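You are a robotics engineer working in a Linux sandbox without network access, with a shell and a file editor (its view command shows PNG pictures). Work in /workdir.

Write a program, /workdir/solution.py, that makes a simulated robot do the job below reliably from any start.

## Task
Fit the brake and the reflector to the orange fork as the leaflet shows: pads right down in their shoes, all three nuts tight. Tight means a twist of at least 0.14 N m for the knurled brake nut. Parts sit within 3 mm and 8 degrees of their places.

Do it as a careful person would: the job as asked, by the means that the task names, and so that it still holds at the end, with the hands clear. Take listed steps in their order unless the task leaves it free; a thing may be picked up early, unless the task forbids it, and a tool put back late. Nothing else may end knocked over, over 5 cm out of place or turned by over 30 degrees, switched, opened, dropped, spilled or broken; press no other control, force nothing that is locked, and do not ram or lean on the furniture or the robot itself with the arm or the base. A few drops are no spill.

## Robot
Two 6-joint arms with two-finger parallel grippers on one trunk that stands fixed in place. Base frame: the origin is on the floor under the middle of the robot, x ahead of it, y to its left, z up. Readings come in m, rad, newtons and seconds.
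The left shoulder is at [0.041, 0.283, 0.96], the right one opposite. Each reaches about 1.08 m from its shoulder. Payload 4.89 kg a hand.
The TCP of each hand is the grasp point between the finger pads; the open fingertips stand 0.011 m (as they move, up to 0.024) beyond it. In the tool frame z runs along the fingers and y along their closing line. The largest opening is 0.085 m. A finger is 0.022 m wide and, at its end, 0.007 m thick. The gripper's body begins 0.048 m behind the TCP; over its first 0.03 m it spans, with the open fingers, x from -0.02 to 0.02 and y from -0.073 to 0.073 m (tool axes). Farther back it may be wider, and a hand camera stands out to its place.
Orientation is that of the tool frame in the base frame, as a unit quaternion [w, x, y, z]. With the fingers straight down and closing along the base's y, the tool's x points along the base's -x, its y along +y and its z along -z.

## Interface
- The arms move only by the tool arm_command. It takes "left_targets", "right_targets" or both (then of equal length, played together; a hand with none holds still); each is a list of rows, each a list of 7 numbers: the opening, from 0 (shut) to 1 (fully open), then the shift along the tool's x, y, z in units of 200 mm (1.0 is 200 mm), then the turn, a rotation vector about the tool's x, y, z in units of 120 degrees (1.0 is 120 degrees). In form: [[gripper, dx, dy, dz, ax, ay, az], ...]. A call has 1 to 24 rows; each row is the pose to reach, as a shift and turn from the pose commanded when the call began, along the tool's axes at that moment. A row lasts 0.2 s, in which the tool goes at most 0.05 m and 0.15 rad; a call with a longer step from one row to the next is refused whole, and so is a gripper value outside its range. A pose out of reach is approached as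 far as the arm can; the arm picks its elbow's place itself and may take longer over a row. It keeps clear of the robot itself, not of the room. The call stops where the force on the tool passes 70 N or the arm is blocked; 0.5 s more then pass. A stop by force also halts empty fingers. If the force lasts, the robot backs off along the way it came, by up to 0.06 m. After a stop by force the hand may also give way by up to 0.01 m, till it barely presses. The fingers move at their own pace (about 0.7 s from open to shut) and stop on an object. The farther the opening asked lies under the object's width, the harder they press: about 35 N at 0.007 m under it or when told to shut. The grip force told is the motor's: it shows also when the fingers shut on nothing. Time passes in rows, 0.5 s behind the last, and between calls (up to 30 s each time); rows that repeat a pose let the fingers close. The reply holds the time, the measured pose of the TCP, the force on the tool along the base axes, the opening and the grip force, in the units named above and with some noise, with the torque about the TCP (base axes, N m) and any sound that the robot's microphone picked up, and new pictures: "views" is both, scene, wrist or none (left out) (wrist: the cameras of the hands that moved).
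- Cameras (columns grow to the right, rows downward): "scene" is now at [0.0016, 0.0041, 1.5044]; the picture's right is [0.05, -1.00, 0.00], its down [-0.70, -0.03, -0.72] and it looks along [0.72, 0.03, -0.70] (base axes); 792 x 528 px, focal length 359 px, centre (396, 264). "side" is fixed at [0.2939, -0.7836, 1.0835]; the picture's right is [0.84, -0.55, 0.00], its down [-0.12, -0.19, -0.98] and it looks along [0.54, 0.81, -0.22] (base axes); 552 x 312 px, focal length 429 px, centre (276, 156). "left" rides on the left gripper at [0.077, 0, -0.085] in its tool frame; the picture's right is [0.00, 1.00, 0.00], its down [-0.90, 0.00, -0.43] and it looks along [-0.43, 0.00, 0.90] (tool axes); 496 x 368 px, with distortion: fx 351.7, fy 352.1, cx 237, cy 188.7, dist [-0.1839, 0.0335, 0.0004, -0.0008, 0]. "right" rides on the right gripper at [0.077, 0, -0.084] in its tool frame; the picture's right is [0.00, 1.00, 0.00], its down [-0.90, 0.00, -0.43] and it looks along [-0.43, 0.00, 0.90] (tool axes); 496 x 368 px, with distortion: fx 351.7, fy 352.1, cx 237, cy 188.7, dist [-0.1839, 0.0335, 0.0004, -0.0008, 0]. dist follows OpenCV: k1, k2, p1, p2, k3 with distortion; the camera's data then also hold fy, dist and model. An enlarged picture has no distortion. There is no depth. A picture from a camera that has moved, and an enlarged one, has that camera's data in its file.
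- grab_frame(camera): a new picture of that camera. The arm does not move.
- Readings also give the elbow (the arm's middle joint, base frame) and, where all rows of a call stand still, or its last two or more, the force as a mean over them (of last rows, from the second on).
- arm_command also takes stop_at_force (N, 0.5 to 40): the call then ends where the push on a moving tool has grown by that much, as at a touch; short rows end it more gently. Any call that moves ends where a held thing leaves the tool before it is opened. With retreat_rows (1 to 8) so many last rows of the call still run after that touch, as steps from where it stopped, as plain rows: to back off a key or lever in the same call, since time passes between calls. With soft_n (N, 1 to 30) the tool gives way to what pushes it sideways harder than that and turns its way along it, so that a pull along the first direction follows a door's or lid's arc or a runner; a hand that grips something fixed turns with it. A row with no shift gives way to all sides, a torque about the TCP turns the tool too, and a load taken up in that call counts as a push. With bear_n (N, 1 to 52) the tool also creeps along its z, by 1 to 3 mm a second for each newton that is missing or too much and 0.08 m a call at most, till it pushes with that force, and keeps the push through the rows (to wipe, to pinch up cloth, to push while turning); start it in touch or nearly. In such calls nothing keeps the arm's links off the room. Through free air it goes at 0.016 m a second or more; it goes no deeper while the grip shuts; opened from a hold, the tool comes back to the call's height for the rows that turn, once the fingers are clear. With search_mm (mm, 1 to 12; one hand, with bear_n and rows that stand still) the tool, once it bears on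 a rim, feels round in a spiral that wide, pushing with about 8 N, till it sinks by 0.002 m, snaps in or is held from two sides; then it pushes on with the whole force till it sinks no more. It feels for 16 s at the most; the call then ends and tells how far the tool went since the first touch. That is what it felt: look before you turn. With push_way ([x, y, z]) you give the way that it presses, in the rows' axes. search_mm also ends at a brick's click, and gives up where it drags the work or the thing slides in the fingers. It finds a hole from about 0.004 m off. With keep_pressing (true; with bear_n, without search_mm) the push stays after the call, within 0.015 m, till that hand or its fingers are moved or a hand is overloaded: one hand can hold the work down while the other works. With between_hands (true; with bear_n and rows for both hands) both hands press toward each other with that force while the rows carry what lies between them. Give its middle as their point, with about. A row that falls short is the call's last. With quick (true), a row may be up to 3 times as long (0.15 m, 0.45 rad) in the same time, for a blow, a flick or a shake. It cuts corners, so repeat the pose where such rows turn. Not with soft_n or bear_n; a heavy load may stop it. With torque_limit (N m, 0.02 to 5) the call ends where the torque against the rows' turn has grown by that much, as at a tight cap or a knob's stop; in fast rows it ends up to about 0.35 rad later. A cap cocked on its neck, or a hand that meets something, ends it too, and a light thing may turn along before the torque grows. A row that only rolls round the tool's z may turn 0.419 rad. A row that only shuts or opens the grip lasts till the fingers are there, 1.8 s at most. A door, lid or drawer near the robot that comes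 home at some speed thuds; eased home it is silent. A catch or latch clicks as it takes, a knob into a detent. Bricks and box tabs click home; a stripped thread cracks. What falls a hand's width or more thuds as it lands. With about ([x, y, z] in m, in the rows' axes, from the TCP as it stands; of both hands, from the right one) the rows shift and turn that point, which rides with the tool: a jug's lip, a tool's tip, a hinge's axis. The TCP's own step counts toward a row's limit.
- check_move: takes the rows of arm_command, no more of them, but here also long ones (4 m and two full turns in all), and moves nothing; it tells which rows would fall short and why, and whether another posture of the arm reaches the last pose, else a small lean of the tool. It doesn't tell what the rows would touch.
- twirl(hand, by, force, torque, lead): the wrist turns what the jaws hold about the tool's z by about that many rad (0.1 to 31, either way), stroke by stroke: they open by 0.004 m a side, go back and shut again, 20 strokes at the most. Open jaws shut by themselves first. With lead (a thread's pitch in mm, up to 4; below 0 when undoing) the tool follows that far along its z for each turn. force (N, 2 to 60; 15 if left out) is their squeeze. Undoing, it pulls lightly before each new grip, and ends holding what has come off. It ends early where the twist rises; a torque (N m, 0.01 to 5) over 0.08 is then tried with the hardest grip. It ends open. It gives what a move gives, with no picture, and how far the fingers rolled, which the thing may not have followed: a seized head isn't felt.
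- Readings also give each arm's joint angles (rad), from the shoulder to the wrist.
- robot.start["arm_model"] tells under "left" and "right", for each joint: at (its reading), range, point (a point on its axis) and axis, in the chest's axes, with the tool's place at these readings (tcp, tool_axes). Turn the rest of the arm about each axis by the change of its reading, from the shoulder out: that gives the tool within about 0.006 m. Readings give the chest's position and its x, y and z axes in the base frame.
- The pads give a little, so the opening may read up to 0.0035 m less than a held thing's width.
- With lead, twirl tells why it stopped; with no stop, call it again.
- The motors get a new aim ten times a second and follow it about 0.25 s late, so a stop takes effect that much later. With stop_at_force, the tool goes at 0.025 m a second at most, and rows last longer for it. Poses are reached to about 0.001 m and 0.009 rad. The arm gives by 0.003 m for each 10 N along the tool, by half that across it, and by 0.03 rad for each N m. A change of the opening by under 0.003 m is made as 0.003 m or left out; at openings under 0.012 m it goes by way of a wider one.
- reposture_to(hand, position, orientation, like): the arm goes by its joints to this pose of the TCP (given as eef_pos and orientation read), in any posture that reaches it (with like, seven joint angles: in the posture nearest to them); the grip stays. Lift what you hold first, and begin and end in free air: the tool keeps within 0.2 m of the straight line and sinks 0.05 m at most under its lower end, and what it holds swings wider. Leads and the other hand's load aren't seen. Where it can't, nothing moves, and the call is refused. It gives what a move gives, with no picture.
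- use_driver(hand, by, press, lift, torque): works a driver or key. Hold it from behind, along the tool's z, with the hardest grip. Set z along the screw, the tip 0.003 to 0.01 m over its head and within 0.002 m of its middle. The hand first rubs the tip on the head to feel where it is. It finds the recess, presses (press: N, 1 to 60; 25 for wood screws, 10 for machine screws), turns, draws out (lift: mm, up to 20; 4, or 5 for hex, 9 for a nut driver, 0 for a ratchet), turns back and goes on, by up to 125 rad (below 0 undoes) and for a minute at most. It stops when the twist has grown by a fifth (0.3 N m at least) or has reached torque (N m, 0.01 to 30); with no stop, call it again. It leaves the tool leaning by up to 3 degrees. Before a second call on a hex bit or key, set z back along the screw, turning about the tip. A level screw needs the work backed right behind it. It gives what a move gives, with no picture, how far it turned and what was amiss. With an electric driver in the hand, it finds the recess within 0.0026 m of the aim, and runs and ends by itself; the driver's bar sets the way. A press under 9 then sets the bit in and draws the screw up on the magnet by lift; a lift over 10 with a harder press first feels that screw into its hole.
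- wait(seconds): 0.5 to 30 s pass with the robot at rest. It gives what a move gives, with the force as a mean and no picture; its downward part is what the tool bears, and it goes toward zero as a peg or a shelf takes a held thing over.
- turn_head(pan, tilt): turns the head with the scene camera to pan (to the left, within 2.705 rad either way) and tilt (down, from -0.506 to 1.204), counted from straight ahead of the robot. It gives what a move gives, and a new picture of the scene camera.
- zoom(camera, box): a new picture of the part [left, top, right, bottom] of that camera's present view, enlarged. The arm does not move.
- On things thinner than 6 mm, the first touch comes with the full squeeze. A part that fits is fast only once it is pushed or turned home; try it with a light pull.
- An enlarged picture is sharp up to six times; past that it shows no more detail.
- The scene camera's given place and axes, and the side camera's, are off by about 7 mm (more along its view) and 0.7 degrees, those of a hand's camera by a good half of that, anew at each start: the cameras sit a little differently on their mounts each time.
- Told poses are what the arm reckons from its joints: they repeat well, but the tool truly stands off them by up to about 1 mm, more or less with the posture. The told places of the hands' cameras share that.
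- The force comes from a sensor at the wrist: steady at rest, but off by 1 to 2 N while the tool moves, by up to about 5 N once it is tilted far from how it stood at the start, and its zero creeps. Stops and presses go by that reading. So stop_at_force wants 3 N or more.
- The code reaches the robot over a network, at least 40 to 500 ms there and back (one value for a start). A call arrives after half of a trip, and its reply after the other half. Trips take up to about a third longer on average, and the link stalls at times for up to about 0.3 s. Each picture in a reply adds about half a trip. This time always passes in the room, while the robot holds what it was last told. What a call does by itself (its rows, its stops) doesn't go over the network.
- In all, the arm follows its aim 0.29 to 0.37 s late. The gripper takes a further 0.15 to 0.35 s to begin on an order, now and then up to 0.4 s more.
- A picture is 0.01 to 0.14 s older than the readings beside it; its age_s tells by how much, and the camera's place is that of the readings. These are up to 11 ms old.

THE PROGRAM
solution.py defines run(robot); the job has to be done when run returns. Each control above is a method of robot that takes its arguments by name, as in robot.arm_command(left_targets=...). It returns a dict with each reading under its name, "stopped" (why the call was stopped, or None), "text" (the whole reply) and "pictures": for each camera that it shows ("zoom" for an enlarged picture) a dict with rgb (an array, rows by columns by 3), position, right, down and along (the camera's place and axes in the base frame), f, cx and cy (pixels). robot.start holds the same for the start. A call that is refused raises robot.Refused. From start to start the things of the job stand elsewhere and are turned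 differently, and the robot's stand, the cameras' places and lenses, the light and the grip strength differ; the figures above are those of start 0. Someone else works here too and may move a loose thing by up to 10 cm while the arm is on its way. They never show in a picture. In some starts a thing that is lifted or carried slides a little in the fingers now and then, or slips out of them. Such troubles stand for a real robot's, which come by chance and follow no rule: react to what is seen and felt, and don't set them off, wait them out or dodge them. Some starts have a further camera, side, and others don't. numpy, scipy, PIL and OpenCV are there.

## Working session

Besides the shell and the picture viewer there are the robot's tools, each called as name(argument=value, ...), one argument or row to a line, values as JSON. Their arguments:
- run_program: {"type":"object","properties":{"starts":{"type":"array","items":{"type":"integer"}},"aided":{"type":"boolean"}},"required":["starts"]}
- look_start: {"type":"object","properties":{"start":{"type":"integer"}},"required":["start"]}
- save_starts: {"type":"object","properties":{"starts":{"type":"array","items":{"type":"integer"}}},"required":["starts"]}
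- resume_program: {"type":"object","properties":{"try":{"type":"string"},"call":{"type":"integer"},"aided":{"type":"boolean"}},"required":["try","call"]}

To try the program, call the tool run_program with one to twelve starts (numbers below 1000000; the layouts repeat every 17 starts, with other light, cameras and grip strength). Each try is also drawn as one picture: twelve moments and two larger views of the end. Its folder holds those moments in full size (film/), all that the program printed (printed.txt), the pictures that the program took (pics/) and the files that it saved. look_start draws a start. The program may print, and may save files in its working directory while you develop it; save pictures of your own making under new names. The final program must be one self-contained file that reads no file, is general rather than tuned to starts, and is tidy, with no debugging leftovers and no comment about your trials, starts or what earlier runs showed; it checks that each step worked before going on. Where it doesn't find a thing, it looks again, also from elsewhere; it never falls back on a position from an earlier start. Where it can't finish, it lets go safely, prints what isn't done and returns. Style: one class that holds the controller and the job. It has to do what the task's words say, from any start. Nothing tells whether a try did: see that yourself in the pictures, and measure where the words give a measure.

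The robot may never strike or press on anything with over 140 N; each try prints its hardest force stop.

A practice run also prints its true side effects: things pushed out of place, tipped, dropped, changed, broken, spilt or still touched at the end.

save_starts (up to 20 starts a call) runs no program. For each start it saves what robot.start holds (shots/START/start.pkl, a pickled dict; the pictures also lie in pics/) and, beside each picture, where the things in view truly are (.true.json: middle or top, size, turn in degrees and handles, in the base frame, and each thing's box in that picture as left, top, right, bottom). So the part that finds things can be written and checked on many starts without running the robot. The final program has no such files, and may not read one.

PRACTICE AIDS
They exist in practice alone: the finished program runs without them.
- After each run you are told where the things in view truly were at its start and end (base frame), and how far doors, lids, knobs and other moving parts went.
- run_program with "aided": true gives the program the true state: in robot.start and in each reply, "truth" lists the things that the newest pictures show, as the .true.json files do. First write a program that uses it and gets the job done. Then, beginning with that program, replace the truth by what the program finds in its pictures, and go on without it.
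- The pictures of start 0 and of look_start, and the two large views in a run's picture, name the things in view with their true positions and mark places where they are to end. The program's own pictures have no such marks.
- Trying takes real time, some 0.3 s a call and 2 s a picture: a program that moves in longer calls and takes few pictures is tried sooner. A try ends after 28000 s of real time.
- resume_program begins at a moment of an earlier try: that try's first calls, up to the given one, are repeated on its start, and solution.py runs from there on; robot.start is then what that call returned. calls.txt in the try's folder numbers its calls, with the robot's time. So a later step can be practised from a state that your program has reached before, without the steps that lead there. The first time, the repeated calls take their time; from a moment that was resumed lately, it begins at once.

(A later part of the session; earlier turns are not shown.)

```bash
cd /workdir && cat src/c_vision.py src/d_control.py
```

```text
# ------------------------------------------------------------------ pictures

def make_view(picture, mount=np.eye(4), screens=()):
    """An undistorted picture with its camera, and the shapes that stand in its way."""
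    told = from_axes(picture["right"], picture["down"], picture["along"], 1000 * np.array(picture["position"]))
    image = cv2.GaussianBlur(np.log(picture["rgb"].astype("f4") + 25), (0, 0), 0.7)
    return Record(rgb=picture["rgb"], image=image, told=told, camera=told @ mount, f=picture["f"],
                  centre=np.array([picture["cx"], picture["cy"]]) - 0.5, screens=list(screens), edges=None)


def project(view, points):
    local = (points - view.camera[:3, 3]) @ view.camera[:3, :3]
    return local[..., :2] / np.maximum(local[..., 2:], 1) * view.f + view.centre


def in_frame(view, pixels):
    return ((pixels > 3) & (pixels < np.array(view.rgb.shape[1::-1]) - 4)).all(-1)


def pixel_index(view, pixels):
    index = np.clip(pixels + 0.5, 0, np.array(view.rgb.shape[1::-1]) - 1).astype(int)
    return index[..., 1], index[..., 0]


def pixels_per_mm(view, point):
    return view.f / norm(point - view.camera[:3, 3])


def calibrate(views):
    """How a hand's camera truly sits on its mount, from the points that several views share.

    Gives that pose and the points, or None where the views share too few.
    """
    sift, features, pairs = cv2.SIFT_create(contrastThreshold=0.015), [], []
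    for view in views:
        spots, looks = sift.detectAndCompute(cv2.cvtColor(view.rgb, cv2.COLOR_RGB2GRAY), None)
        if len(spots) > 10:
            flat = (np.array([spot.pt for spot in spots]) - 0.25 - view.centre) / view.f
            features.append((view.told, np.c_[flat, np.ones(len(flat))], looks))
    for (told_a, rays_a, looks_a), (told_b, rays_b, looks_b) in itertools.combinations(features, 2):
        if norm((told_a - told_b)[:3, 3]) > 20:
            pairs += [(told_a, rays_a[best.queryIdx], told_b, rays_b[best.trainIdx])
                      for best, second in cv2.BFMatcher().knnMatch(looks_a, looks_b, k=2)
                      if best.distance < 0.7 * second.distance]
    if len(pairs) < 60:
        return None
    told_a, rays_a, told_b, rays_b = (np.array(column) for column in zip(*pairs))

    def crossings(values):
        a, b = told_a @ twist(values), told_b @ twist(values)
        way_a, way_b = np.einsum("nij,nj->ni", a[:, :3, :3], rays_a), np.einsum("nij,nj->ni", b[:, :3, :3], rays_b)
        across, base = np.cross(way_a, way_b), (b - a)[:, :3, 3]
        depth = (np.cross(base, way_b) * across).sum(1) / (across ** 2).sum(1)
        return (unit(across) * base).sum(1) * 220 / depth, a[:, :3, 3] + way_a * depth[:, None], depth

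    values, usual = np.zeros(6), np.repeat([50, 0.1], 3)
    misses, _, depth = crossings(values)
    sound = (abs(misses) < 12) & (depth > 80) & (depth < 450)
    for scale in (3, 1, 0.3):
        values = least_squares(lambda v: np.r_[crossings(v)[0][sound], v / usual], values,
                               loss="cauchy", f_scale=scale, x_scale=usual).x
    misses, points, _ = crossings(values)
    points = points[sound & (abs(misses) < 0.5)]
    return (twist(values), points) if len(points) > 50 else None


def visible(view, shape, pose, screens=()):
    """The numbers of the shape's edge points that show in a view."""
    eye = view.camera[None, :3, 3]
    own_eye = carry(inv(pose), eye)[0]
    sight = unit(own_eye - shape.points)
    front_a, front_b = (sight * shape.face_a).sum(1) > 0, (sight * shape.face_b).sum(1) > 0
    seen = np.flatnonzero(np.where(shape.smooth, front_a != front_b, front_a | front_b)
                          & (abs((sight * shape.along).sum(1)) < 0.96)
                          & in_frame(view, project(view, carry(pose, shape.points))))
    for other, place in [(shape, pose)] + [screen for screen in (*view.screens, *screens) if screen[0] is not shape]:
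        points = carry(inv(place) @ pose, shape.points[seen])
        seen = seen[~hidden(other.solids, points, carry(inv(place), eye)[0])]
    return seen


def edge_distances(view):
    """For each of eight directions, how far each pixel is from an edge that runs that way."""
    if view.edges is None:
        smooth = cv2.GaussianBlur(view.image, (0, 0), 1.0)
        dx, dy = (cv2.Sobel(smooth, cv2.CV_32F, *order) * 1000 for order in ((1, 0), (0, 1)))
        level = max(2.5 * np.median(np.hypot(dx, dy).max(2)), 120)
        on_edge = cv2.Canny(dx.astype("i2"), dy.astype("i2"), 0.7 * level, 1.4 * level, L2gradient=True) > 0
        way = np.arctan2(-2 * (dx * dy).sum(2), (dy ** 2 - dx ** 2).sum(2))
        view.edges = np.array([
            cv2.distanceTransform(np.uint8(~(on_edge & (np.cos(way - k * np.pi / 4) > 0.7))), cv2.DIST_L2, 3)
            for k in range(8)])
    return view.edges


def edge_scores(views, shape, poses, tolerance, screens=()):
    """For poses much like the first, the share of the shape's edges that the pictures bear out."""
    hits = [np.zeros((len(poses), 10))]
    for view in views:
        seen = visible(view, shape, poses[0], screens)
        seen = seen[::1 + len(seen) // 250]
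        pixels = project(view, carry(poses, shape.points[seen]))
        way = project(view, carry(poses, shape.points[seen] + shape.along[seen])) - pixels
        sector = np.round(np.arctan2(way[..., 1], way[..., 0]) * 8 / np.pi).astype(int) % 8
        distance = edge_distances(view)[(sector, *pixel_index(view, pixels))]
        hits.append(1 / (1 + (distance / max(1, tolerance * pixels_per_mm(view, poses[0, :3, 3]))) ** 2))
    return np.hstack(hits).mean(1)


def edge_planes(view, shape, pose, seen, span):
    """Seek a picture's edge within span of each point: planes through the eye, and their weights."""
    points = carry(pose, shape.points[seen])
    pixels = project(view, points)
    along = unit(project(view, points + shape.along[seen] @ pose[:3, :3].T) - pixels)
    across, scale = along[:, ::-1] * [-1, 1], pixels_per_mm(view, points.mean(0))
    width = max(span * scale, 2)
    steps, profile = np.arange(-np.ceil(width) - 1.5, np.ceil(width) + 1.6, 0.5), 0
    for aside in np.array([-1, 0, 1]) * max(1, 0.4 * scale):
        grid = (pixels[:, None] + across[:, None] * steps[:, None] + along[:, None] * aside).astype("f4")
        profile = profile + cv2.remap(view.image, grid, None, cv2.INTER_LINEAR, borderMode=cv2.BORDER_REPLICATE) / 3
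    slope, steps = norm(profile[:, 2:] - profile[:, :-2], axis=2), steps[2:-2]
    before, here, after = slope[:, :-2], slope[:, 1:-1], slope[:, 2:]
    merit = np.where((here >= before) & (here >= after), np.sqrt(here) * np.exp(-(steps / width) ** 2), 0)
    best = np.arange(len(seen)), merit.argmax(1)
    offset = steps[best[1]] + 0.25 * (before - after)[best] / np.minimum((before - 2 * here + after)[best], -1e-9)
    level = ((pixels - view.centre) * across).sum(1) + offset
    planes = unit(np.c_[across, -level / view.f]) @ view.camera[:3, :3].T
    return planes, np.where(merit[best] > 0, np.minimum(1, here[best] / 0.08), 0)


def fit(views, shape, guess, slack, about=None, screens=()):
    """The pose near a guess at which a shape's edges lie on those in the pictures, and how well.

    slack is the likely error of the guess, along and about the axes of the frame `about`.
    """
    about = guess if about is None else about
    slack, rest, rng = np.maximum(slack, 1e-4), inv(about) @ guess, np.random.default_rng(0)
    extent = max(norm(carry(rest, shape.points).std(0)), 4)
    tolerance, herd = slack[:3].max() / 2, np.zeros((1, 6))
    spread = 1.3 * slack
    while tolerance > 0.3:
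        herd = np.vstack([herd, herd[rng.integers(len(herd), size=700)] + spread * rng.normal(size=(700, 6))])
        scores = edge_scores(views, shape, about @ twist(herd) @ rest, tolerance, screens)
        herd = herd[np.argsort(0.002 * ((herd / slack) ** 2).sum(1) - scores)[:25]]
        spread = np.minimum(0.5 * slack, tolerance * np.repeat([1, 1 / extent], 3))
        tolerance *= 0.65
    values = herd[0]
    for span in (1.2, 0.8, 0.6, 0.4, 0.4):
        pose, rows = about @ twist(values) @ rest, [np.zeros((0, 8))]
        for view in views:
            seen = visible(view, shape, pose, screens)
            if len(seen):
                planes, weights = edge_planes(view, shape, pose, seen, span)
                points = carry(pose, shape.points[seen])
                own, arms = planes @ about[:3, :3], carry(inv(about), points) - values[:3]
                misses = ((points - view.camera[:3, 3]) * planes).sum(1)
                rows.append(np.c_[own, np.cross(arms, own), misses, weights])
        rows, change = np.vstack(rows), np.zeros(6)
        slopes, misses, weights = rows[:, :6], rows[:, 6], rows[:, 7]
        for _ in range(5):
            weighed = slopes.T * weights ** 2 / (1 + ((misses + slopes @ change) * 3 / span) ** 2) / 0.5 ** 2
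            change = -np.linalg.solve(weighed @ slopes + np.diag(slack ** -2), weighed @ misses + values / slack ** 2)
        values = values + change
    pose = about @ twist(values) @ rest
    return pose, edge_scores(views, shape, pose[None], 0.4, screens)[0]


def tint(view, colour):
    """How much each pixel has a colour, from 0 to 1; most of them count against the board's wood."""
    red, green, blue = cv2.split(view.image)
    warmth, redness, yellowness = (hue - np.median(hue) for hue in (red - blue, red - green, green - blue))
    shade = {"orange": (red - blue - 0.8) / 0.3, "blue": (blue - red - 0.05) / 0.2,
             "grey": (-warmth - 0.06) / 0.15, "red": (redness - 0.25) / 0.25,
             "brass": (yellowness - 0.1) / 0.2}[colour]
    return shade.clip(0, 1)


def hunt(views, cues, poses, jitter, coarse, count=4):
    """Up to `count` unlike poses, bred from the given ones, that put points on blobs of their colour.

    cues are pairs of a colour and points in the thing's frame; jitter weighs the base's six axes.
    """
    rng, middle = np.random.default_rng(0), np.vstack([points for _, points in cues]).mean(0)
    corners = np.vstack([points[:12] for _, points in cues])
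    extent = max(norm(corners.std(0)), 6)
    tints = [(view, points, tint(view, colour)) for view in views for colour, points in cues]
    for blur in np.geomspace(coarse, coarse / 6, 9):
        scores = np.zeros(len(poses))
        for view, points, shade in tints:
            scale = pixels_per_mm(view, poses[:, :3, 3].mean(0))
            blobs = (cv2.GaussianBlur(shade, (0, 0), 0.6 * blur * scale)
                     - cv2.GaussianBlur(shade, (0, 0), (1.2 * blur + 0.6 * coarse) * scale))
            pixels = project(view, carry(poses, points))
            scores += (blobs[pixel_index(view, pixels)] * in_frame(view, pixels)).mean(1) / len(tints)
        order = np.argsort(-scores)[:3000]
        marks, leaders = carry(poses[order], corners), []
        while len(order) and len(leaders) < 4 * count:
            leaders.append(order[0])
            unlike = norm(marks - marks[0], axis=2).mean(1) > 0.4 * extent
            order, marks = order[unlike], marks[unlike]
        best, scores = poses[leaders], scores[leaders]
        steps = twist(rng.normal(size=(200 * len(best), 6)) * jitter * blur * np.repeat([0.7, 0.7 / extent], 3))
        poses = np.repeat(best, 200, 0)
        pivots = carry(poses, middle[None])[:, 0]
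        steps[:, :3, 3] += pivots - np.einsum("nij,nj->ni", steps[:, :3, :3], pivots)
        poses = np.vstack([best, steps @ poses])
    return best[:count], scores[:count]


# ------------------------------------------------------------------ the robot and the job

class BrakeFitter:
    """Drives the two arms and does the leaflet's steps. A RuntimeError ends the job."""

    def __init__(self, robot):
        self.robot, self.reply = robot, robot.start
        self.aim = {hand: self.tool(hand) for hand in HANDS}
        self.opening = {hand: self.gap(hand) for hand in HANDS}
        self.lens = {hand: robot.start["pictures"][hand] for hand in HANDS}
        self.eye = {hand: inv(self.tool(hand)) @ make_view(self.lens[hand]).told for hand in HANDS}
        self.mount = {hand: np.eye(4) for hand in HANDS}
        self.hand = self.kit = self.load = self.grip = self.width = self.taken_at = None
        self.lay_out()

    # ---- readings

    def tool(self, hand):
        w, x, y, z = self.reply[f"{hand}_orientation"]
        return twist(np.r_[1000 * np.array(self.reply[f"{hand}_eef_pos"]), Rotation.from_quat([x, y, z, w]).as_rotvec()])

    def gap(self, hand):
        return 1000 * self.reply[f"{hand}_finger_gap"]

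    def force(self):
        return np.array(self.reply[f"{self.hand}_wrist_force"])

    # ---- motion of the hand in use

    def play(self, steps, **options):
        """Go through pairs of a tool pose and an opening; says whether one of the options stopped that."""
        hand = self.hand
        for first in range(0, len(steps), 20):
            batch, back = steps[first:first + 20], inv(self.aim[hand])
            rows = [[min(1.0, opening / 85), *(untwist(back @ pose) / np.repeat([200, 120 * DEG], 3)).tolist()]
                    for pose, opening in batch]
            self.reply = self.robot.arm_command(**{f"{hand}_targets": rows}, **options)
            self.aim[hand], self.opening[hand] = batch[-1]
            self.take_bearings(0 if self.reply["stopped"] else 5)
            if self.load is not None and abs(self.gap(hand) - self.width + 1) > 3.5:
                self.lose(self.load, self.tool(hand) @ self.grip)
            if self.reply["stopped"]:
                if not options:
                    raise RuntimeError(self.reply["stopped"])
                return True
        return False

    def take_bearings(self, tolerance):
        """Reckon from where the tool stands, if that is farther than this from where it was sent."""
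        stray = untwist(inv(self.aim[self.hand]) @ self.tool(self.hand))
        if max(norm(stray[:3]), 100 * norm(stray[3:])) > tolerance:
            self.aim[self.hand] = self.tool(self.hand)

    def follow(self, poses, **options):
        return self.play([(pose, self.opening[self.hand]) for pose in poses], **options)

    def line(self, start, goal, step=40):
        """Poses along a straight way, each within one row of the last."""
        way, swing = (goal - start)[:3, 3], untwist(inv(start) @ goal)[3:]
        count = int(max(norm(way) / step, norm(swing) / 0.13)) + 1
        return [shift(*way * part) @ start @ turn(*swing * part) for part in np.arange(1, count + 1) / count]

    def move(self, goal, step=40, **options):
        return self.follow(self.line(self.aim[self.hand], goal, step), **options)

    def settle(self, goal, grip, size, tolerance):
        """Come down to the goal till a thing of this size, held with this grip, is right over its place."""
        aim, points = goal, carry(grip, np.array([[0, size, 0], [0, -size, 0]]))
        for _ in range(6):
            self.follow(self.line(self.aim[self.hand], shift(z=4) @ aim) + [shift(z=2) @ aim, aim])
            tool = self.tool(self.hand)
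            if norm((carry(tool, points) - carry(goal, points))[:, :2], axis=1).max() < tolerance:
                break
            aim = self.aim[self.hand] @ twist(0.8 * untwist(inv(tool) @ goal))

    def set_opening(self, opening):
        self.play([(self.aim[self.hand], opening)])

    def crossing(self, start, goal):
        """Poses between two in free air, spinning the way round that the last joint allows."""
        leans, spins = [], []
        for pose in (start, goal):
            hinge = np.cross(-UP, pose[:3, 2])
            leans.append(unit(hinge) * np.arctan2(norm(hinge), -pose[2, 2]))
            upright = turn(*-leans[-1]) @ pose
            spins.append(np.arctan2(upright[1, 0], upright[0, 0]))
        way, swing = (goal - start)[:3, 3], leans[1] - leans[0]
        for spin in (spins[1] - spins[0] + np.pi) % (2 * np.pi) - np.pi + np.array([0, -2, 2]) * np.pi:
            count = int(max(norm(way) / 36, (norm(swing) + abs(spin)) / 0.13)) + 1
            poses = np.array([shift(*start[:3, 3] + way * part) @ turn(*leans[0] + swing * part)
                              @ turn(z=spins[0] + spin * part) @ turn(x=np.pi) for part in np.linspace(0, 1, count + 1)])
            if abs(np.diff(posture(self.hand, poses)[0])).max() < 1.5:
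                return poses
        raise RuntimeError("the wrist has no way to its next pose")

    def travel(self, goal, land=True):
        """Rise as far as needed, cross, and come down to the goal or stay clear above it."""
        start = self.aim[self.hand]
        level, cloud = self.crossing(start, goal), self.obstacles()
        for floor in min(start[2, 3], goal[2, 3]) + np.arange(0, 301, 15):
            poses = level.copy()
            poses[:, 2, 3] = np.maximum(poses[:, 2, 3], floor)
            for _ in range(40):
                poses[posture(self.hand, poses)[1] < 2, 0, 3] -= 3
            between = [pose for a, b in zip(poses, poses[1:]) for pose in self.line(a, b, 12)]
            if self.kit is None or all(self.clearance(self.hand, inv(self.kit) @ pose, 85 if self.load is None else
                                                      self.gap(self.hand), cloud, self.load) > 7 for pose in between):
                break
        stops = [start, *poses] + [goal] * land
        self.follow([pose for a, b in zip(stops, stops[1:]) if abs(a - b).max() > 1e-3 for pose in self.line(a, b, 45)])
        self.take_bearings(1)

    def use(self, hand):
        """Make this the hand in use, with the other one out of the way."""
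        if self.hand not in (None, hand):
            self.park()
        self.hand = hand

    def park(self):
        side = 1 if self.hand == "left" else -1
        self.travel(shift(560, 400 * side, 1040) @ leaning(0.2, -0.9 * side))

    # ---- keeping clear

    def things(self, *left_out):
        return [thing for thing in self.fixtures + self.parts
                if thing.pose is not None and not any(thing is other for other in (self.load, *left_out))]

    def obstacles(self, *left_out):
        return np.vstack([carry(thing.pose, thing.cloud) for thing in self.things(*left_out)])

    def clearance(self, hand, tool, gap, cloud, load=None):
        """About how far the hand and wrist stay from the cloud and the ground, all in the kit's frame."""
        boxes = np.array(finger_boxes(gap) + [(-20, 20, 0, gap / 2 + 31, -78, -48), (-38, 38, 0, 63, -165, -78),
                                              (40, 100, 0, 45, -118, -68), (-46, 46, 0, 46, -290, -165)])
        middles, halves = (boxes[:, 1::2] + boxes[:, ::2]) / 2, (boxes[:, 1::2] - boxes[:, ::2]) / 2
        corners = (middles[:, None] + halves[:, None] * list(itertools.product((-1, 1), repeat=3))).reshape(-1, 3)
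        corners = carry(tool, np.vstack([corners, corners * [1, -1, 1]]))
        joints = carry(inv(self.kit), wrist_joints(hand, self.kit @ tool))
        lowest = np.vstack([corners] + [joints + 62 * np.array(way) for way in
                                        ((0, 0, -1), (1, 0, 0), (-1, 0, 0), (0, 1, 0))])
        least = (lowest[:, 2] - ground(lowest)).min()
        low = cloud[cloud[:, 2] > lowest[:, 2].min() - 12]
        if len(low):
            least = min(least, norm(low[:, None] - joints, axis=2).min() - 62)
            near = carry(inv(tool), low)
            near = near[(abs(near[:, :2]) < 112).all(1) & (near[:, 2] < 36)]
            near[:, 1] = abs(near[:, 1])
            least = (abs(near[:, None] - middles) - halves).max(2).min(initial=least)
        if load is not None:
            least = min(least, self.part_clearance(load, tool @ self.grip, cloud))
        return least

    def part_clearance(self, part, pose, cloud):
        near = carry(inv(pose), cloud[norm(cloud - (pose @ part.middle)[:3, 3], axis=1) < part.size + 12])
        points = carry(pose, part.cloud)
        return outside(part.shape.solids, near).min(initial=(points[:, 2] - ground(points)).min())

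    # ---- looking

    def look(self, point=None, half=None):
        """A view from the hand in use, whole or enlarged to show `half` mm each way from a point."""
        hand, lens = self.hand, self.lens[self.hand]
        size = np.array(lens["rgb"].shape[1::-1], float)
        centre = extent = size / 2
        if point is not None:
            local = carry(inv(self.tool(hand) @ self.eye[hand] @ self.mount[hand]), point[None])[0]
            flat = local[:2] / local[2]
            bent = flat * (1 + lens["dist"][0] * (flat @ flat) + lens["dist"][1] * (flat @ flat) ** 2)
            extent = size * np.clip(lens["f"] * half / local[2] / size[1], 1 / 11, 0.5)
            centre = np.clip(bent * lens["f"] + [lens["cx"], lens["cy"]], extent, size - extent)
        shown = self.robot.zoom(camera=hand, box=[*(centre - extent).tolist(), *(centre + extent).tolist()])
        screens = [(fingers(self.gap(hand)), self.tool(hand))]
        if self.load is not None:
            screens.append((self.load.shape, self.tool(hand) @ self.grip))
        return make_view(shown["pictures"]["zoom"], self.mount[hand], screens)

    def vantages(self, hand, point, distance):
        """Tool poses that the hand can take with its camera on a point, from unlike sides and distances."""
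        side, cloud = (-1 if hand == "left" else 1), self.obstacles()
        for lean, heading, farther in ((25, 40, 0.2), (50, 35, -0.1), (45, 100, 0.15), (-5, 100, -0.1), (-5, 35, 0.1),
                                       (62, 70, 0.1), (62, 35, 0.25), (45, 65, -0.1), (25, 75, 0)):
            pose = leaning(lean * DEG, side * heading * DEG)
            pose = shift(*point - (pose @ self.eye[hand] @ shift(z=distance * (1 + farther)))[:3, 3]) @ pose
            if reach(hand, pose) > 4 and self.clearance(hand, inv(self.kit) @ pose, 85, cloud) > 20:
                yield pose

    def inspect(self, point, half, count, distance=210):
        """Views of a point of the kit's frame from several sides."""
        point, views = carry(self.kit, np.array([point]))[0], []
        if self.load is None:
            self.opening[self.hand] = 85
        for pose in itertools.islice(self.vantages(self.hand, point, distance), count):
            self.travel(pose)
            views.append(self.look(point, half))
        return views

    def look_twice(self, tool, point, half):
        """Two views of a point from either side of a tool pose, drawn back so that the fingers hide little."""
        views = []
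        for back, aside in ((45, 30), (30, -25)):
            self.travel(shift(*aside * unit(tool[:2, 1]) - back * unit(tool[:2, 0])) @ tool, land=False)
            views.append(self.look(point, half))
        return views

    def screens(self, *left_out):
        """What on the board may hide a thing from the camera."""
        return [(thing.shape, self.kit @ thing.pose) for thing in self.things(*left_out)]
```

```bash
cd /workdir && sed -n 1,300p src/e_job.py
```

```text
    # ---- finding the kit

    def lay_out(self):
        """The fixtures of the kit's board, and its parts with the holders in which to seek them first."""
        self.fork = make_thing("fork", STUDS, np.eye(4))
        rests = [make_thing("rest", rest(), shift(x, -135)) for x in (-345, 235)]
        pockets = [make_thing("pocket", pocket(), shift(x, -175)) for x in (-165, -120)]
        posts = [make_seat(thing, shift(z=42), 8) for thing in rests]
        slots = [make_seat(thing, turn(z=angle), 14, 2) for thing in pockets for angle in (0, np.pi)]
        self.arms = [make_part(name, brake_arm(side), "grey", None,
                               [((30, 20.2 * side, z), 0, 18, abs(z - 4) / 200) for z in (6, -4, 12, -14)]
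                               + [((0, 0, 9), (90 + off) * DEG, 23, abs(off) / 300) for off in (0, -15, 15, -30, 30, -40, 40)],
                               [(-4, 0, 16), (4, 0, 16), (70, 0, 16)], stands=posts,
                               lying=[(turn(x=side * roll * DEG), height) for roll, height in ((0, 4), (28, 4), (55, 0))])
                     for name, side in (("clamp arm", -1), ("cradle arm", 1))]
        self.pads = [make_part("pad", pad(), "red", thing.pose,
                               [((0, 0, z), 90 * DEG, 7.9, 0) for z in (54, 57)] + [((0, -2, z), 0, 12, 0.3) for z in (54, 57)],
                               sight=22 * DEG, stands=slots) for thing in pockets]
        self.washers = [make_part("washer", ring(9, 2), "brass", shift(x, -185, 12), [((0, 0, 1), 0, 18, 0)],
                                  is_round=True) for x in (-65, -17)]
        self.sleeves = [make_part("sleeve", ring(7, 12), "grey", shift(x, -130, 12), [((0, 0, 9), 0, 14, 0)],
                                  is_round=True) for x in (-65, -17)]
        self.nuts = [make_part("nut", ring(9, 10), "grey", shift(x, -160, 12),
                               [((0, 0, z), 0, 18, (z - 6) / 100) for z in (6, 8, 10)], is_round=True) for x in (50, 100, 150)]
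        self.booster = make_part("booster", booster(), "red", shift(-385, 0, 12),
                                 [((29.9 + 51.7 * np.cos(angle), 50 * np.sin(angle), z), angle, 18.5, z / 20)
                                  for z in (3, 5.5) for angle in np.arange(-120, 121, 15) * DEG],
                                 [(x, y, 5) for x in (-5, 3) for y in (-42, 42)])
        self.reflector = make_part("reflector", reflector(), "grey", shift(331, 0, 10),
                                   [((x, 0, 5), 90 * DEG, 52, 0) for x in (42, 50)]
                                   + [((46, y, z), 0, 36, z / 20) for y in (-19, -15, 15, 19) for z in (4, 6)],
                                   [(0, 0, 3), (19, 0, 3)])
        rings = self.washers + self.sleeves + self.nuts
        holders = ([rod(5, 0, 12, *part.pose[:2, 3]) for part in rings]
                   + [box(x - 3, x + 3, -58, 58, 0, 12) for x in (-363, -323)]
                   + [box(x - 3, x + 3, -26, 26, 0, 10) for x in (345, 381)])
        self.fixtures = [self.fork, make_thing("jig", JIG + holders, np.eye(4)), *rests, *pockets]
        self.parts = [*self.arms, *self.pads, *rings, self.booster, self.reflector]

    def spot_jig(self, views, guesses):
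        """The kit's rough pose from the orange fork over its blue plate, or None."""
        plate = np.array([(x, y, 6.0) for x in range(-180, 220, 22) for y in (-60, 0, 60)])
        poses, scores = hunt(views, [("orange", filling(make_shape(LEGS), 90)), ("blue", plate)], guesses,
                             np.array([1, 1, 0, 0, 0, 1]), 20, 1)
        return poses[0] if scores[0] > 0.08 else None

    def survey(self):
        for hand in HANDS:
            self.hand = hand
            self.park()
        guesses = twist([(x, y, BENCH_HEIGHT, 0, 0, angle * DEG) for x in range(550, 1200, 25)
                         for y in range(-450, 451, 30) for angle in range(0, 360, 12)])
        for pan in (0, 0.4, -0.4):
            self.reply = self.robot.turn_head(pan=pan, tilt=0.7)
            self.kit = self.spot_jig([make_view(self.reply["pictures"]["scene"])], guesses)
            if self.kit is not None:
                break
        else:
            raise RuntimeError("the fork is not in sight")
        views = {}
        for hand, x in (("right", 270), ("left", -320)):
            self.use(hand)
            views[hand] = self.calibrate(np.array([x, -150, 15]))
        self.find_kit()
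        for arm, hand, x in zip(self.arms, ("right", "left"), (270, -320)):
            arm.last_seen = shift(x, -150)
            self.spot(arm, views[hand], np.array([x, -150]), 170)

    def calibrate(self, point):
        """Learn how the camera of the hand in use sits on its mount; gives the views used."""
        views = [view for aside in ((-70, -25, 0), (0, 45, 20), (70, -25, 0))
                 for view in self.inspect(point + aside, 140, 1)]
        for distance, half in ((210, 80), (250, 100)):
            views += self.inspect(point, half, 5, distance)
            result = calibrate(views)
            if result is not None:
                self.mount[self.hand] = result[0]
                for view in views:
                    view.camera = view.told @ result[0]
                return views
        raise RuntimeError(f"the {self.hand} camera shows too little to measure by")

    def find_kit(self):
        """Measure the kit's pose with the camera of the hand in use."""
        for distance in (220, 260, 300):
            views = self.inspect(np.array([40, 0, 60]), 0.5 * distance, 3, distance)
            guesses = self.kit @ twist([(x, y, 0, 0, 0, angle * DEG) for x in range(-120, 121, 15)
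                                        for y in range(-120, 121, 15) for angle in range(-30, 31, 6)])
            rough = self.spot_jig(views, guesses)
            if rough is not None:
                self.kit = fit(views, make_shape(STUDS + PLATE), rough, np.array([8, 4, 4, 0, 0, 0.02]),
                               screens=[(make_shape(LEGS, 50), rough)])[0]
                self.kit, score = fit(views, self.fork.shape, self.kit, np.array([1.5, 1.5, 1.5, 0, 0, 0.005]),
                                      screens=self.screens(self.fork))
                if score > 0.4:
                    return
        raise RuntimeError("the fork's studs can't be made out")

    # ---- finding the parts

    def spot(self, part, views, around, span):
        """Seek a part in these views, within `span` of a point of the board; says whether it is there."""
        steps, guesses = np.arange(-span, span + 1, np.clip(part.size / 2, 7, 16)), []
        places = self.kit @ twist([(around[0] + x, around[1] + y, 0, 0, 0, angle * DEG) for x in steps for y in steps
                                   for angle in range(0, 360, 90 if part.is_round else 18)])
        for tilt, height in part.lying:
            lying = tilt @ inv(part.middle)
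            guesses.append(places @ shift(z=height - carry(lying, part.cloud)[:, 2].min()) @ lying)
        poses, _ = hunt(views, [(part.colour, part.filling)], np.vstack(guesses), np.ones(6), 8, 3)
        screens = self.screens(part)
        pose, score = max((fit(views, part.shape, pose, np.array([2, 2, 2, 0.08, 0.04, 0.04]), pose @ part.middle, screens)
                           for pose in poses), key=lambda result: result[1])
        part.pose = inv(self.kit) @ pose if score > 0.42 else None
        return part.pose is not None

    def search(self, part):
        """Find a part: first where it was last seen, then all over the board."""
        last = (part.last_seen @ part.middle)[:3, 3]
        places = sorted((np.array([x, y, 10]) for x in range(-360, 361, 180) for y in (-170, 0)),
                        key=lambda place: norm(place - last))
        for place in [np.r_[last[:2], min(last[2], 50)]] + places:
            self.use(max(HANDS, key=lambda hand: len(list(self.vantages(hand, carry(self.kit, place[None])[0], 250)))
                         + (hand == self.hand)))
            views = self.inspect(place, 130, 3, 250)
            pose, score = self.measure_part(part, views, part.last_seen, 3, 2, 0.03)
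            if score > 0.5:
                part.pose = pose
            if part.pose is not None or self.spot(part, views, place, 130):
                return
        raise RuntimeError(f"the {part.name} is nowhere to be seen")

    # ---- planning

    def strain(self, hand, tools, rise, sight, weight):
        """What each tool pose costs in reach, lean and the slant of its sight; endless where it won't do."""
        spare = np.minimum(reach(hand, tools), reach(hand, shift(z=rise) @ tools))
        lean = np.arccos(-tools[..., 2, 2].clip(-1, 1))
        slant = np.arccos(-(tools[..., 2, :3] @ unit([0, 0, 17] - self.eye[hand][:3, 3])).clip(-1, 1))
        cost = 0.15 * lean + 0.03 * np.maximum(0, 25 - spare) + weight * (slant - sight) ** 2
        return np.where((spare > 2) & (lean < 66 * DEG) & (slant < 72 * DEG), cost, np.inf)

    def approach(self, tool):
        """The way off a part: as near straight up as the open fingers allow."""
        return unit(UP - tool[:3, 1] * tool[2, 1])

    def best_end(self, hand, tools, costs, width, cloud):
        """The cost and the number of the cheapest of these tool poses, with its clearance counted in."""
        best = np.inf, None
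        for index in np.argsort(costs)[:8]:
            if costs[index] >= best[0]:
                break
            room = np.inf
            for back in (0, 10, 25):
                if room > 0.8:
                    room = min(room, self.clearance(hand, shift(*back * self.approach(tools[index])) @ tools[index],
                                                    width + 6, cloud))
            if room > 0.8:
                best = min(best, (costs[index] + 0.4 * max(0, 2.7 - room), index))
        return best

    def grasps(self, part):
        """The tool's poses in a part's frame that grip it, their widths, and their costs in hold and view."""
        offsets = np.array([(0, 4), (0, 8), (0, 14), (6, 5), (-6, 5), (4, 7), (-4, 7)])
        swings = np.array([turn(z=flip) @ turn(y=roll * DEG) for flip in (-np.pi / 2, np.pi / 2)
                           for roll in np.arange(70, 291, 7.5)])
        looseness = np.tile(0.12 * np.maximum(0, 8 - np.minimum(offsets[:, 1], 11 - abs(offsets[:, 0]))), len(swings))
        eye, results = self.eye[self.hand], []
        for point, heading, width, cost in part.sites:
            site = shift(*point) @ turn(z=heading)
            tips = np.array([shift(across, 0, depth - finger_tip(width)) for across, depth in offsets])
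            tools = (site @ swings[:, None] @ tips).reshape(-1, 4, 4)
            marks = carry(inv(tools), part.marks).reshape(-1, 3)
            rays = carry(inv(eye), marks)
            unseen = (abs(rays[:, :2]) > rays[:, 2:] * [0.75, 0.56]).any(1) | hidden(fingers(width).solids, marks, eye[:3, 3])
            results.append((tools, np.full(len(tools), width), cost + looseness + 0.008 * abs((inv(site) @ part.middle)[1, 3])
                            + 2 * unseen.reshape(len(tools), -1).mean(1) ** 2))
        return (np.concatenate(column) for column in zip(*results))

    def plan(self, part, start, seat):
        """The cheapest hand and grasp that take a part from a pose to a seat; its cost is endless where none does."""
        grasps, widths, looseness = self.grasps(part)
        alike = np.array([turn(z=count * SPIN) for count in range(round(2 * np.pi / SPIN) if part.is_round else 1)])
        poses = start, seat.base.pose @ seat.pose @ shift(z=seat.drop)
        others, best = self.obstacles(part), Record(cost=np.inf)
        clouds = [np.vstack([others, carry(pose, part.cloud)]) for pose in poses]
        if seat.threaded:
            clouds[1] = carry(swung(poses[1], np.eye(4), 0, FIRST_TURN, 0.3), clouds[1]).reshape(-1, 3)
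        tools = [pose @ alike @ grasps[:, None] for pose in poses]
        for hand in sorted(HANDS, key=lambda hand: hand != self.hand):
            picking = self.strain(hand, self.kit @ tools[0], 40, 0, 0.4)
            placing = self.strain(hand, self.kit @ tools[1], seat.depth + 5, part.sight, 1.2)
            if seat.threaded:
                placing = np.max([np.roll(placing, count, 1) for count in range(round(FIRST_TURN / SPIN) + 1)], 0)
            base = looseness + 0.2 * (hand != self.hand)
            bounds = base + picking.min(1) + placing.min(1)
            for g in np.argsort(bounds)[:500]:
                if bounds[g] >= best.cost - 0.02:
                    break
                cost, first = self.best_end(hand, tools[0][g], picking[g], widths[g], clouds[0])
                more, last = self.best_end(hand, tools[1][g], placing[g], widths[g], clouds[1])
                if base[g] + cost + more < best.cost:
                    best = Record(cost=base[g] + cost + more, hand=hand, seat=seat, width=widths[g],
                                  grasp=alike[first] @ grasps[g], spin=alike[last] @ inv(alike[first]))
        return best

    def plan_strokes(self, nut, seat):
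        """The hand, its grasp at mid stroke and its swing each way that turn a nut on its stud."""
        axis, cloud, best = seat.base.pose @ seat.pose, self.obstacles(nut), Record(merit=-np.inf)
        spins = np.array([turn(z=angle) for angle in np.arange(0, 360, 5) * DEG])
        for hand, lean in itertools.product(HANDS, np.arange(-60, 61, 6) * DEG):
            side = np.copysign(11, lean)
            lowest_corner = shift(side * (abs(lean) / (45 * DEG) - 1), 0, 3)
            grasps = spins @ lowest_corner @ leaning(lean, 0) @ shift(side, 0, -finger_tip(NUT_WIDTH))
            free = np.array([reach(hand, self.kit @ tool) > 6 and reach(hand, shift(z=20) @ self.kit @ tool) > 2
                             and self.clearance(hand, tool, NUT_WIDTH + 6, cloud) > 1.8 for tool in axis @ grasps])
            for count in range(1, 9):
                free = free & np.roll(free, 1) & np.roll(free, -1)
                merit = count - 2 * abs(lean) - 2 * (hand != self.hand) - (lean < 0)
                if free.any() and merit > best.merit:
                    roomy = np.argmax(np.where(free, reach(hand, self.kit @ axis @ grasps), -1))
                    best = Record(merit=merit, hand=hand, grasp=grasps[roomy], swing=5 * count * DEG)
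        if best.merit == -np.inf:
            raise RuntimeError("no hand can turn the nut")
        return best

    def route(self, part, seat):
        """The plan for a part's next move: to its seat, or to a stand where it can be gripped anew."""
        best = self.plan(part, part.pose, seat)
        least = best.cost - 2
        for stand in part.stands if best.cost > 2.5 else ():
            pose = stand.base.pose @ stand.pose
            taken = any(other.pose is not None and norm((other.pose - pose)[:3, 3]) < 8
                        for other in self.parts if other is not part)
            if not taken:
                first = self.plan(part, part.pose, stand)
                total = first.cost + (self.plan(part, pose, seat).cost if first.cost < least else np.inf)
                if total < least:
                    best, least = first, total
        if best.cost == np.inf:
            raise RuntimeError(f"no grip takes the {part.name} to its place")
        return best

    # ---- measuring

    def lose(self, part, pose):
        """Note that a part is no longer at this pose."""
        part.last_seen, part.pose = inv(self.kit) @ pose, None
        if part is self.load:
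            self.load = None
        raise RuntimeError(f"the {part.name} is not where it should be")

    def measure_part(self, part, views, guess, place, height, tilt):
        """The pose in the kit's frame of a part near a guess, and how well it shows there."""
        guess = self.kit @ guess
        slack = np.array([place, place, height, tilt, tilt, 0 if part.is_round else 0.04])
        pose, score = fit(views, part.shape, guess, slack, shift(*(guess @ part.middle)[:3, 3]), self.screens(part))
        return inv(self.kit) @ pose, score

    def measure_load(self):
        """See how the part lies in the fingers; says whether it could be made out."""
        part, tool = self.load, self.tool(self.hand)
        guess, pinch, screens = tool @ self.grip, tool @ shift(z=finger_tip(self.width) - 7), self.screens()
        view, best = self.look((guess @ part.middle)[:3, 3], part.size + 12), 0
        for slip, swing, least in ((0.8, 0.02, 0.4), (2.5, 0.08, 0.5), (5, 0.2, 0.5)):
            if best < 0.7:
                slack = np.array([slip, 0.5, slip, 0.01, swing, swing / 3])
                pose, score = fit([view], part.shape, guess, slack, pinch, screens)
                if score > max(least, best + 0.04):
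                    self.grip, best = inv(tool) @ pose, score
        return best > 0

    def measure_base(self, base, views, point):
        """See where the fork, a stand or a fitted part is near a point."""
        is_part = any(base is part for part in self.parts)
        pose, score = fit(views, base.shape, self.kit @ base.pose,
                          np.array([1.5, 1.5, 1.5, 0, 0, 0.04 if is_part else 0.001]), shift(*point), self.screens(base))
        if score < 0.35:
            raise RuntimeError(f"the {base.name} can't be made out")
        if is_part:
            base.pose = inv(self.kit) @ pose
        else:
            self.kit = pose @ inv(base.pose)

    def place_of(self, seat, height=0.0):
        return self.kit @ seat.base.pose @ seat.pose @ shift(z=height)

    def height_over(self, seat):
        return (self.tool(self.hand) @ self.grip - self.place_of(seat))[2, 3]

    def check_seat(self, part, seat):
        """Look whether a part that was just let go sits right down on its seat."""
        point = (self.place_of(seat) @ part.middle)[:3, 3]
        self.opening[self.hand] = 70
        views = self.look_twice(self.aim[self.hand], point, part.size + 22)
        part.pose = seat.base.pose @ seat.pose
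        self.measure_base(seat.base, views, point)
        target, least = seat.base.pose @ seat.pose, 0.42
        part.pose = None
        for height in np.arange(0, seat.depth + 1, 4):
```

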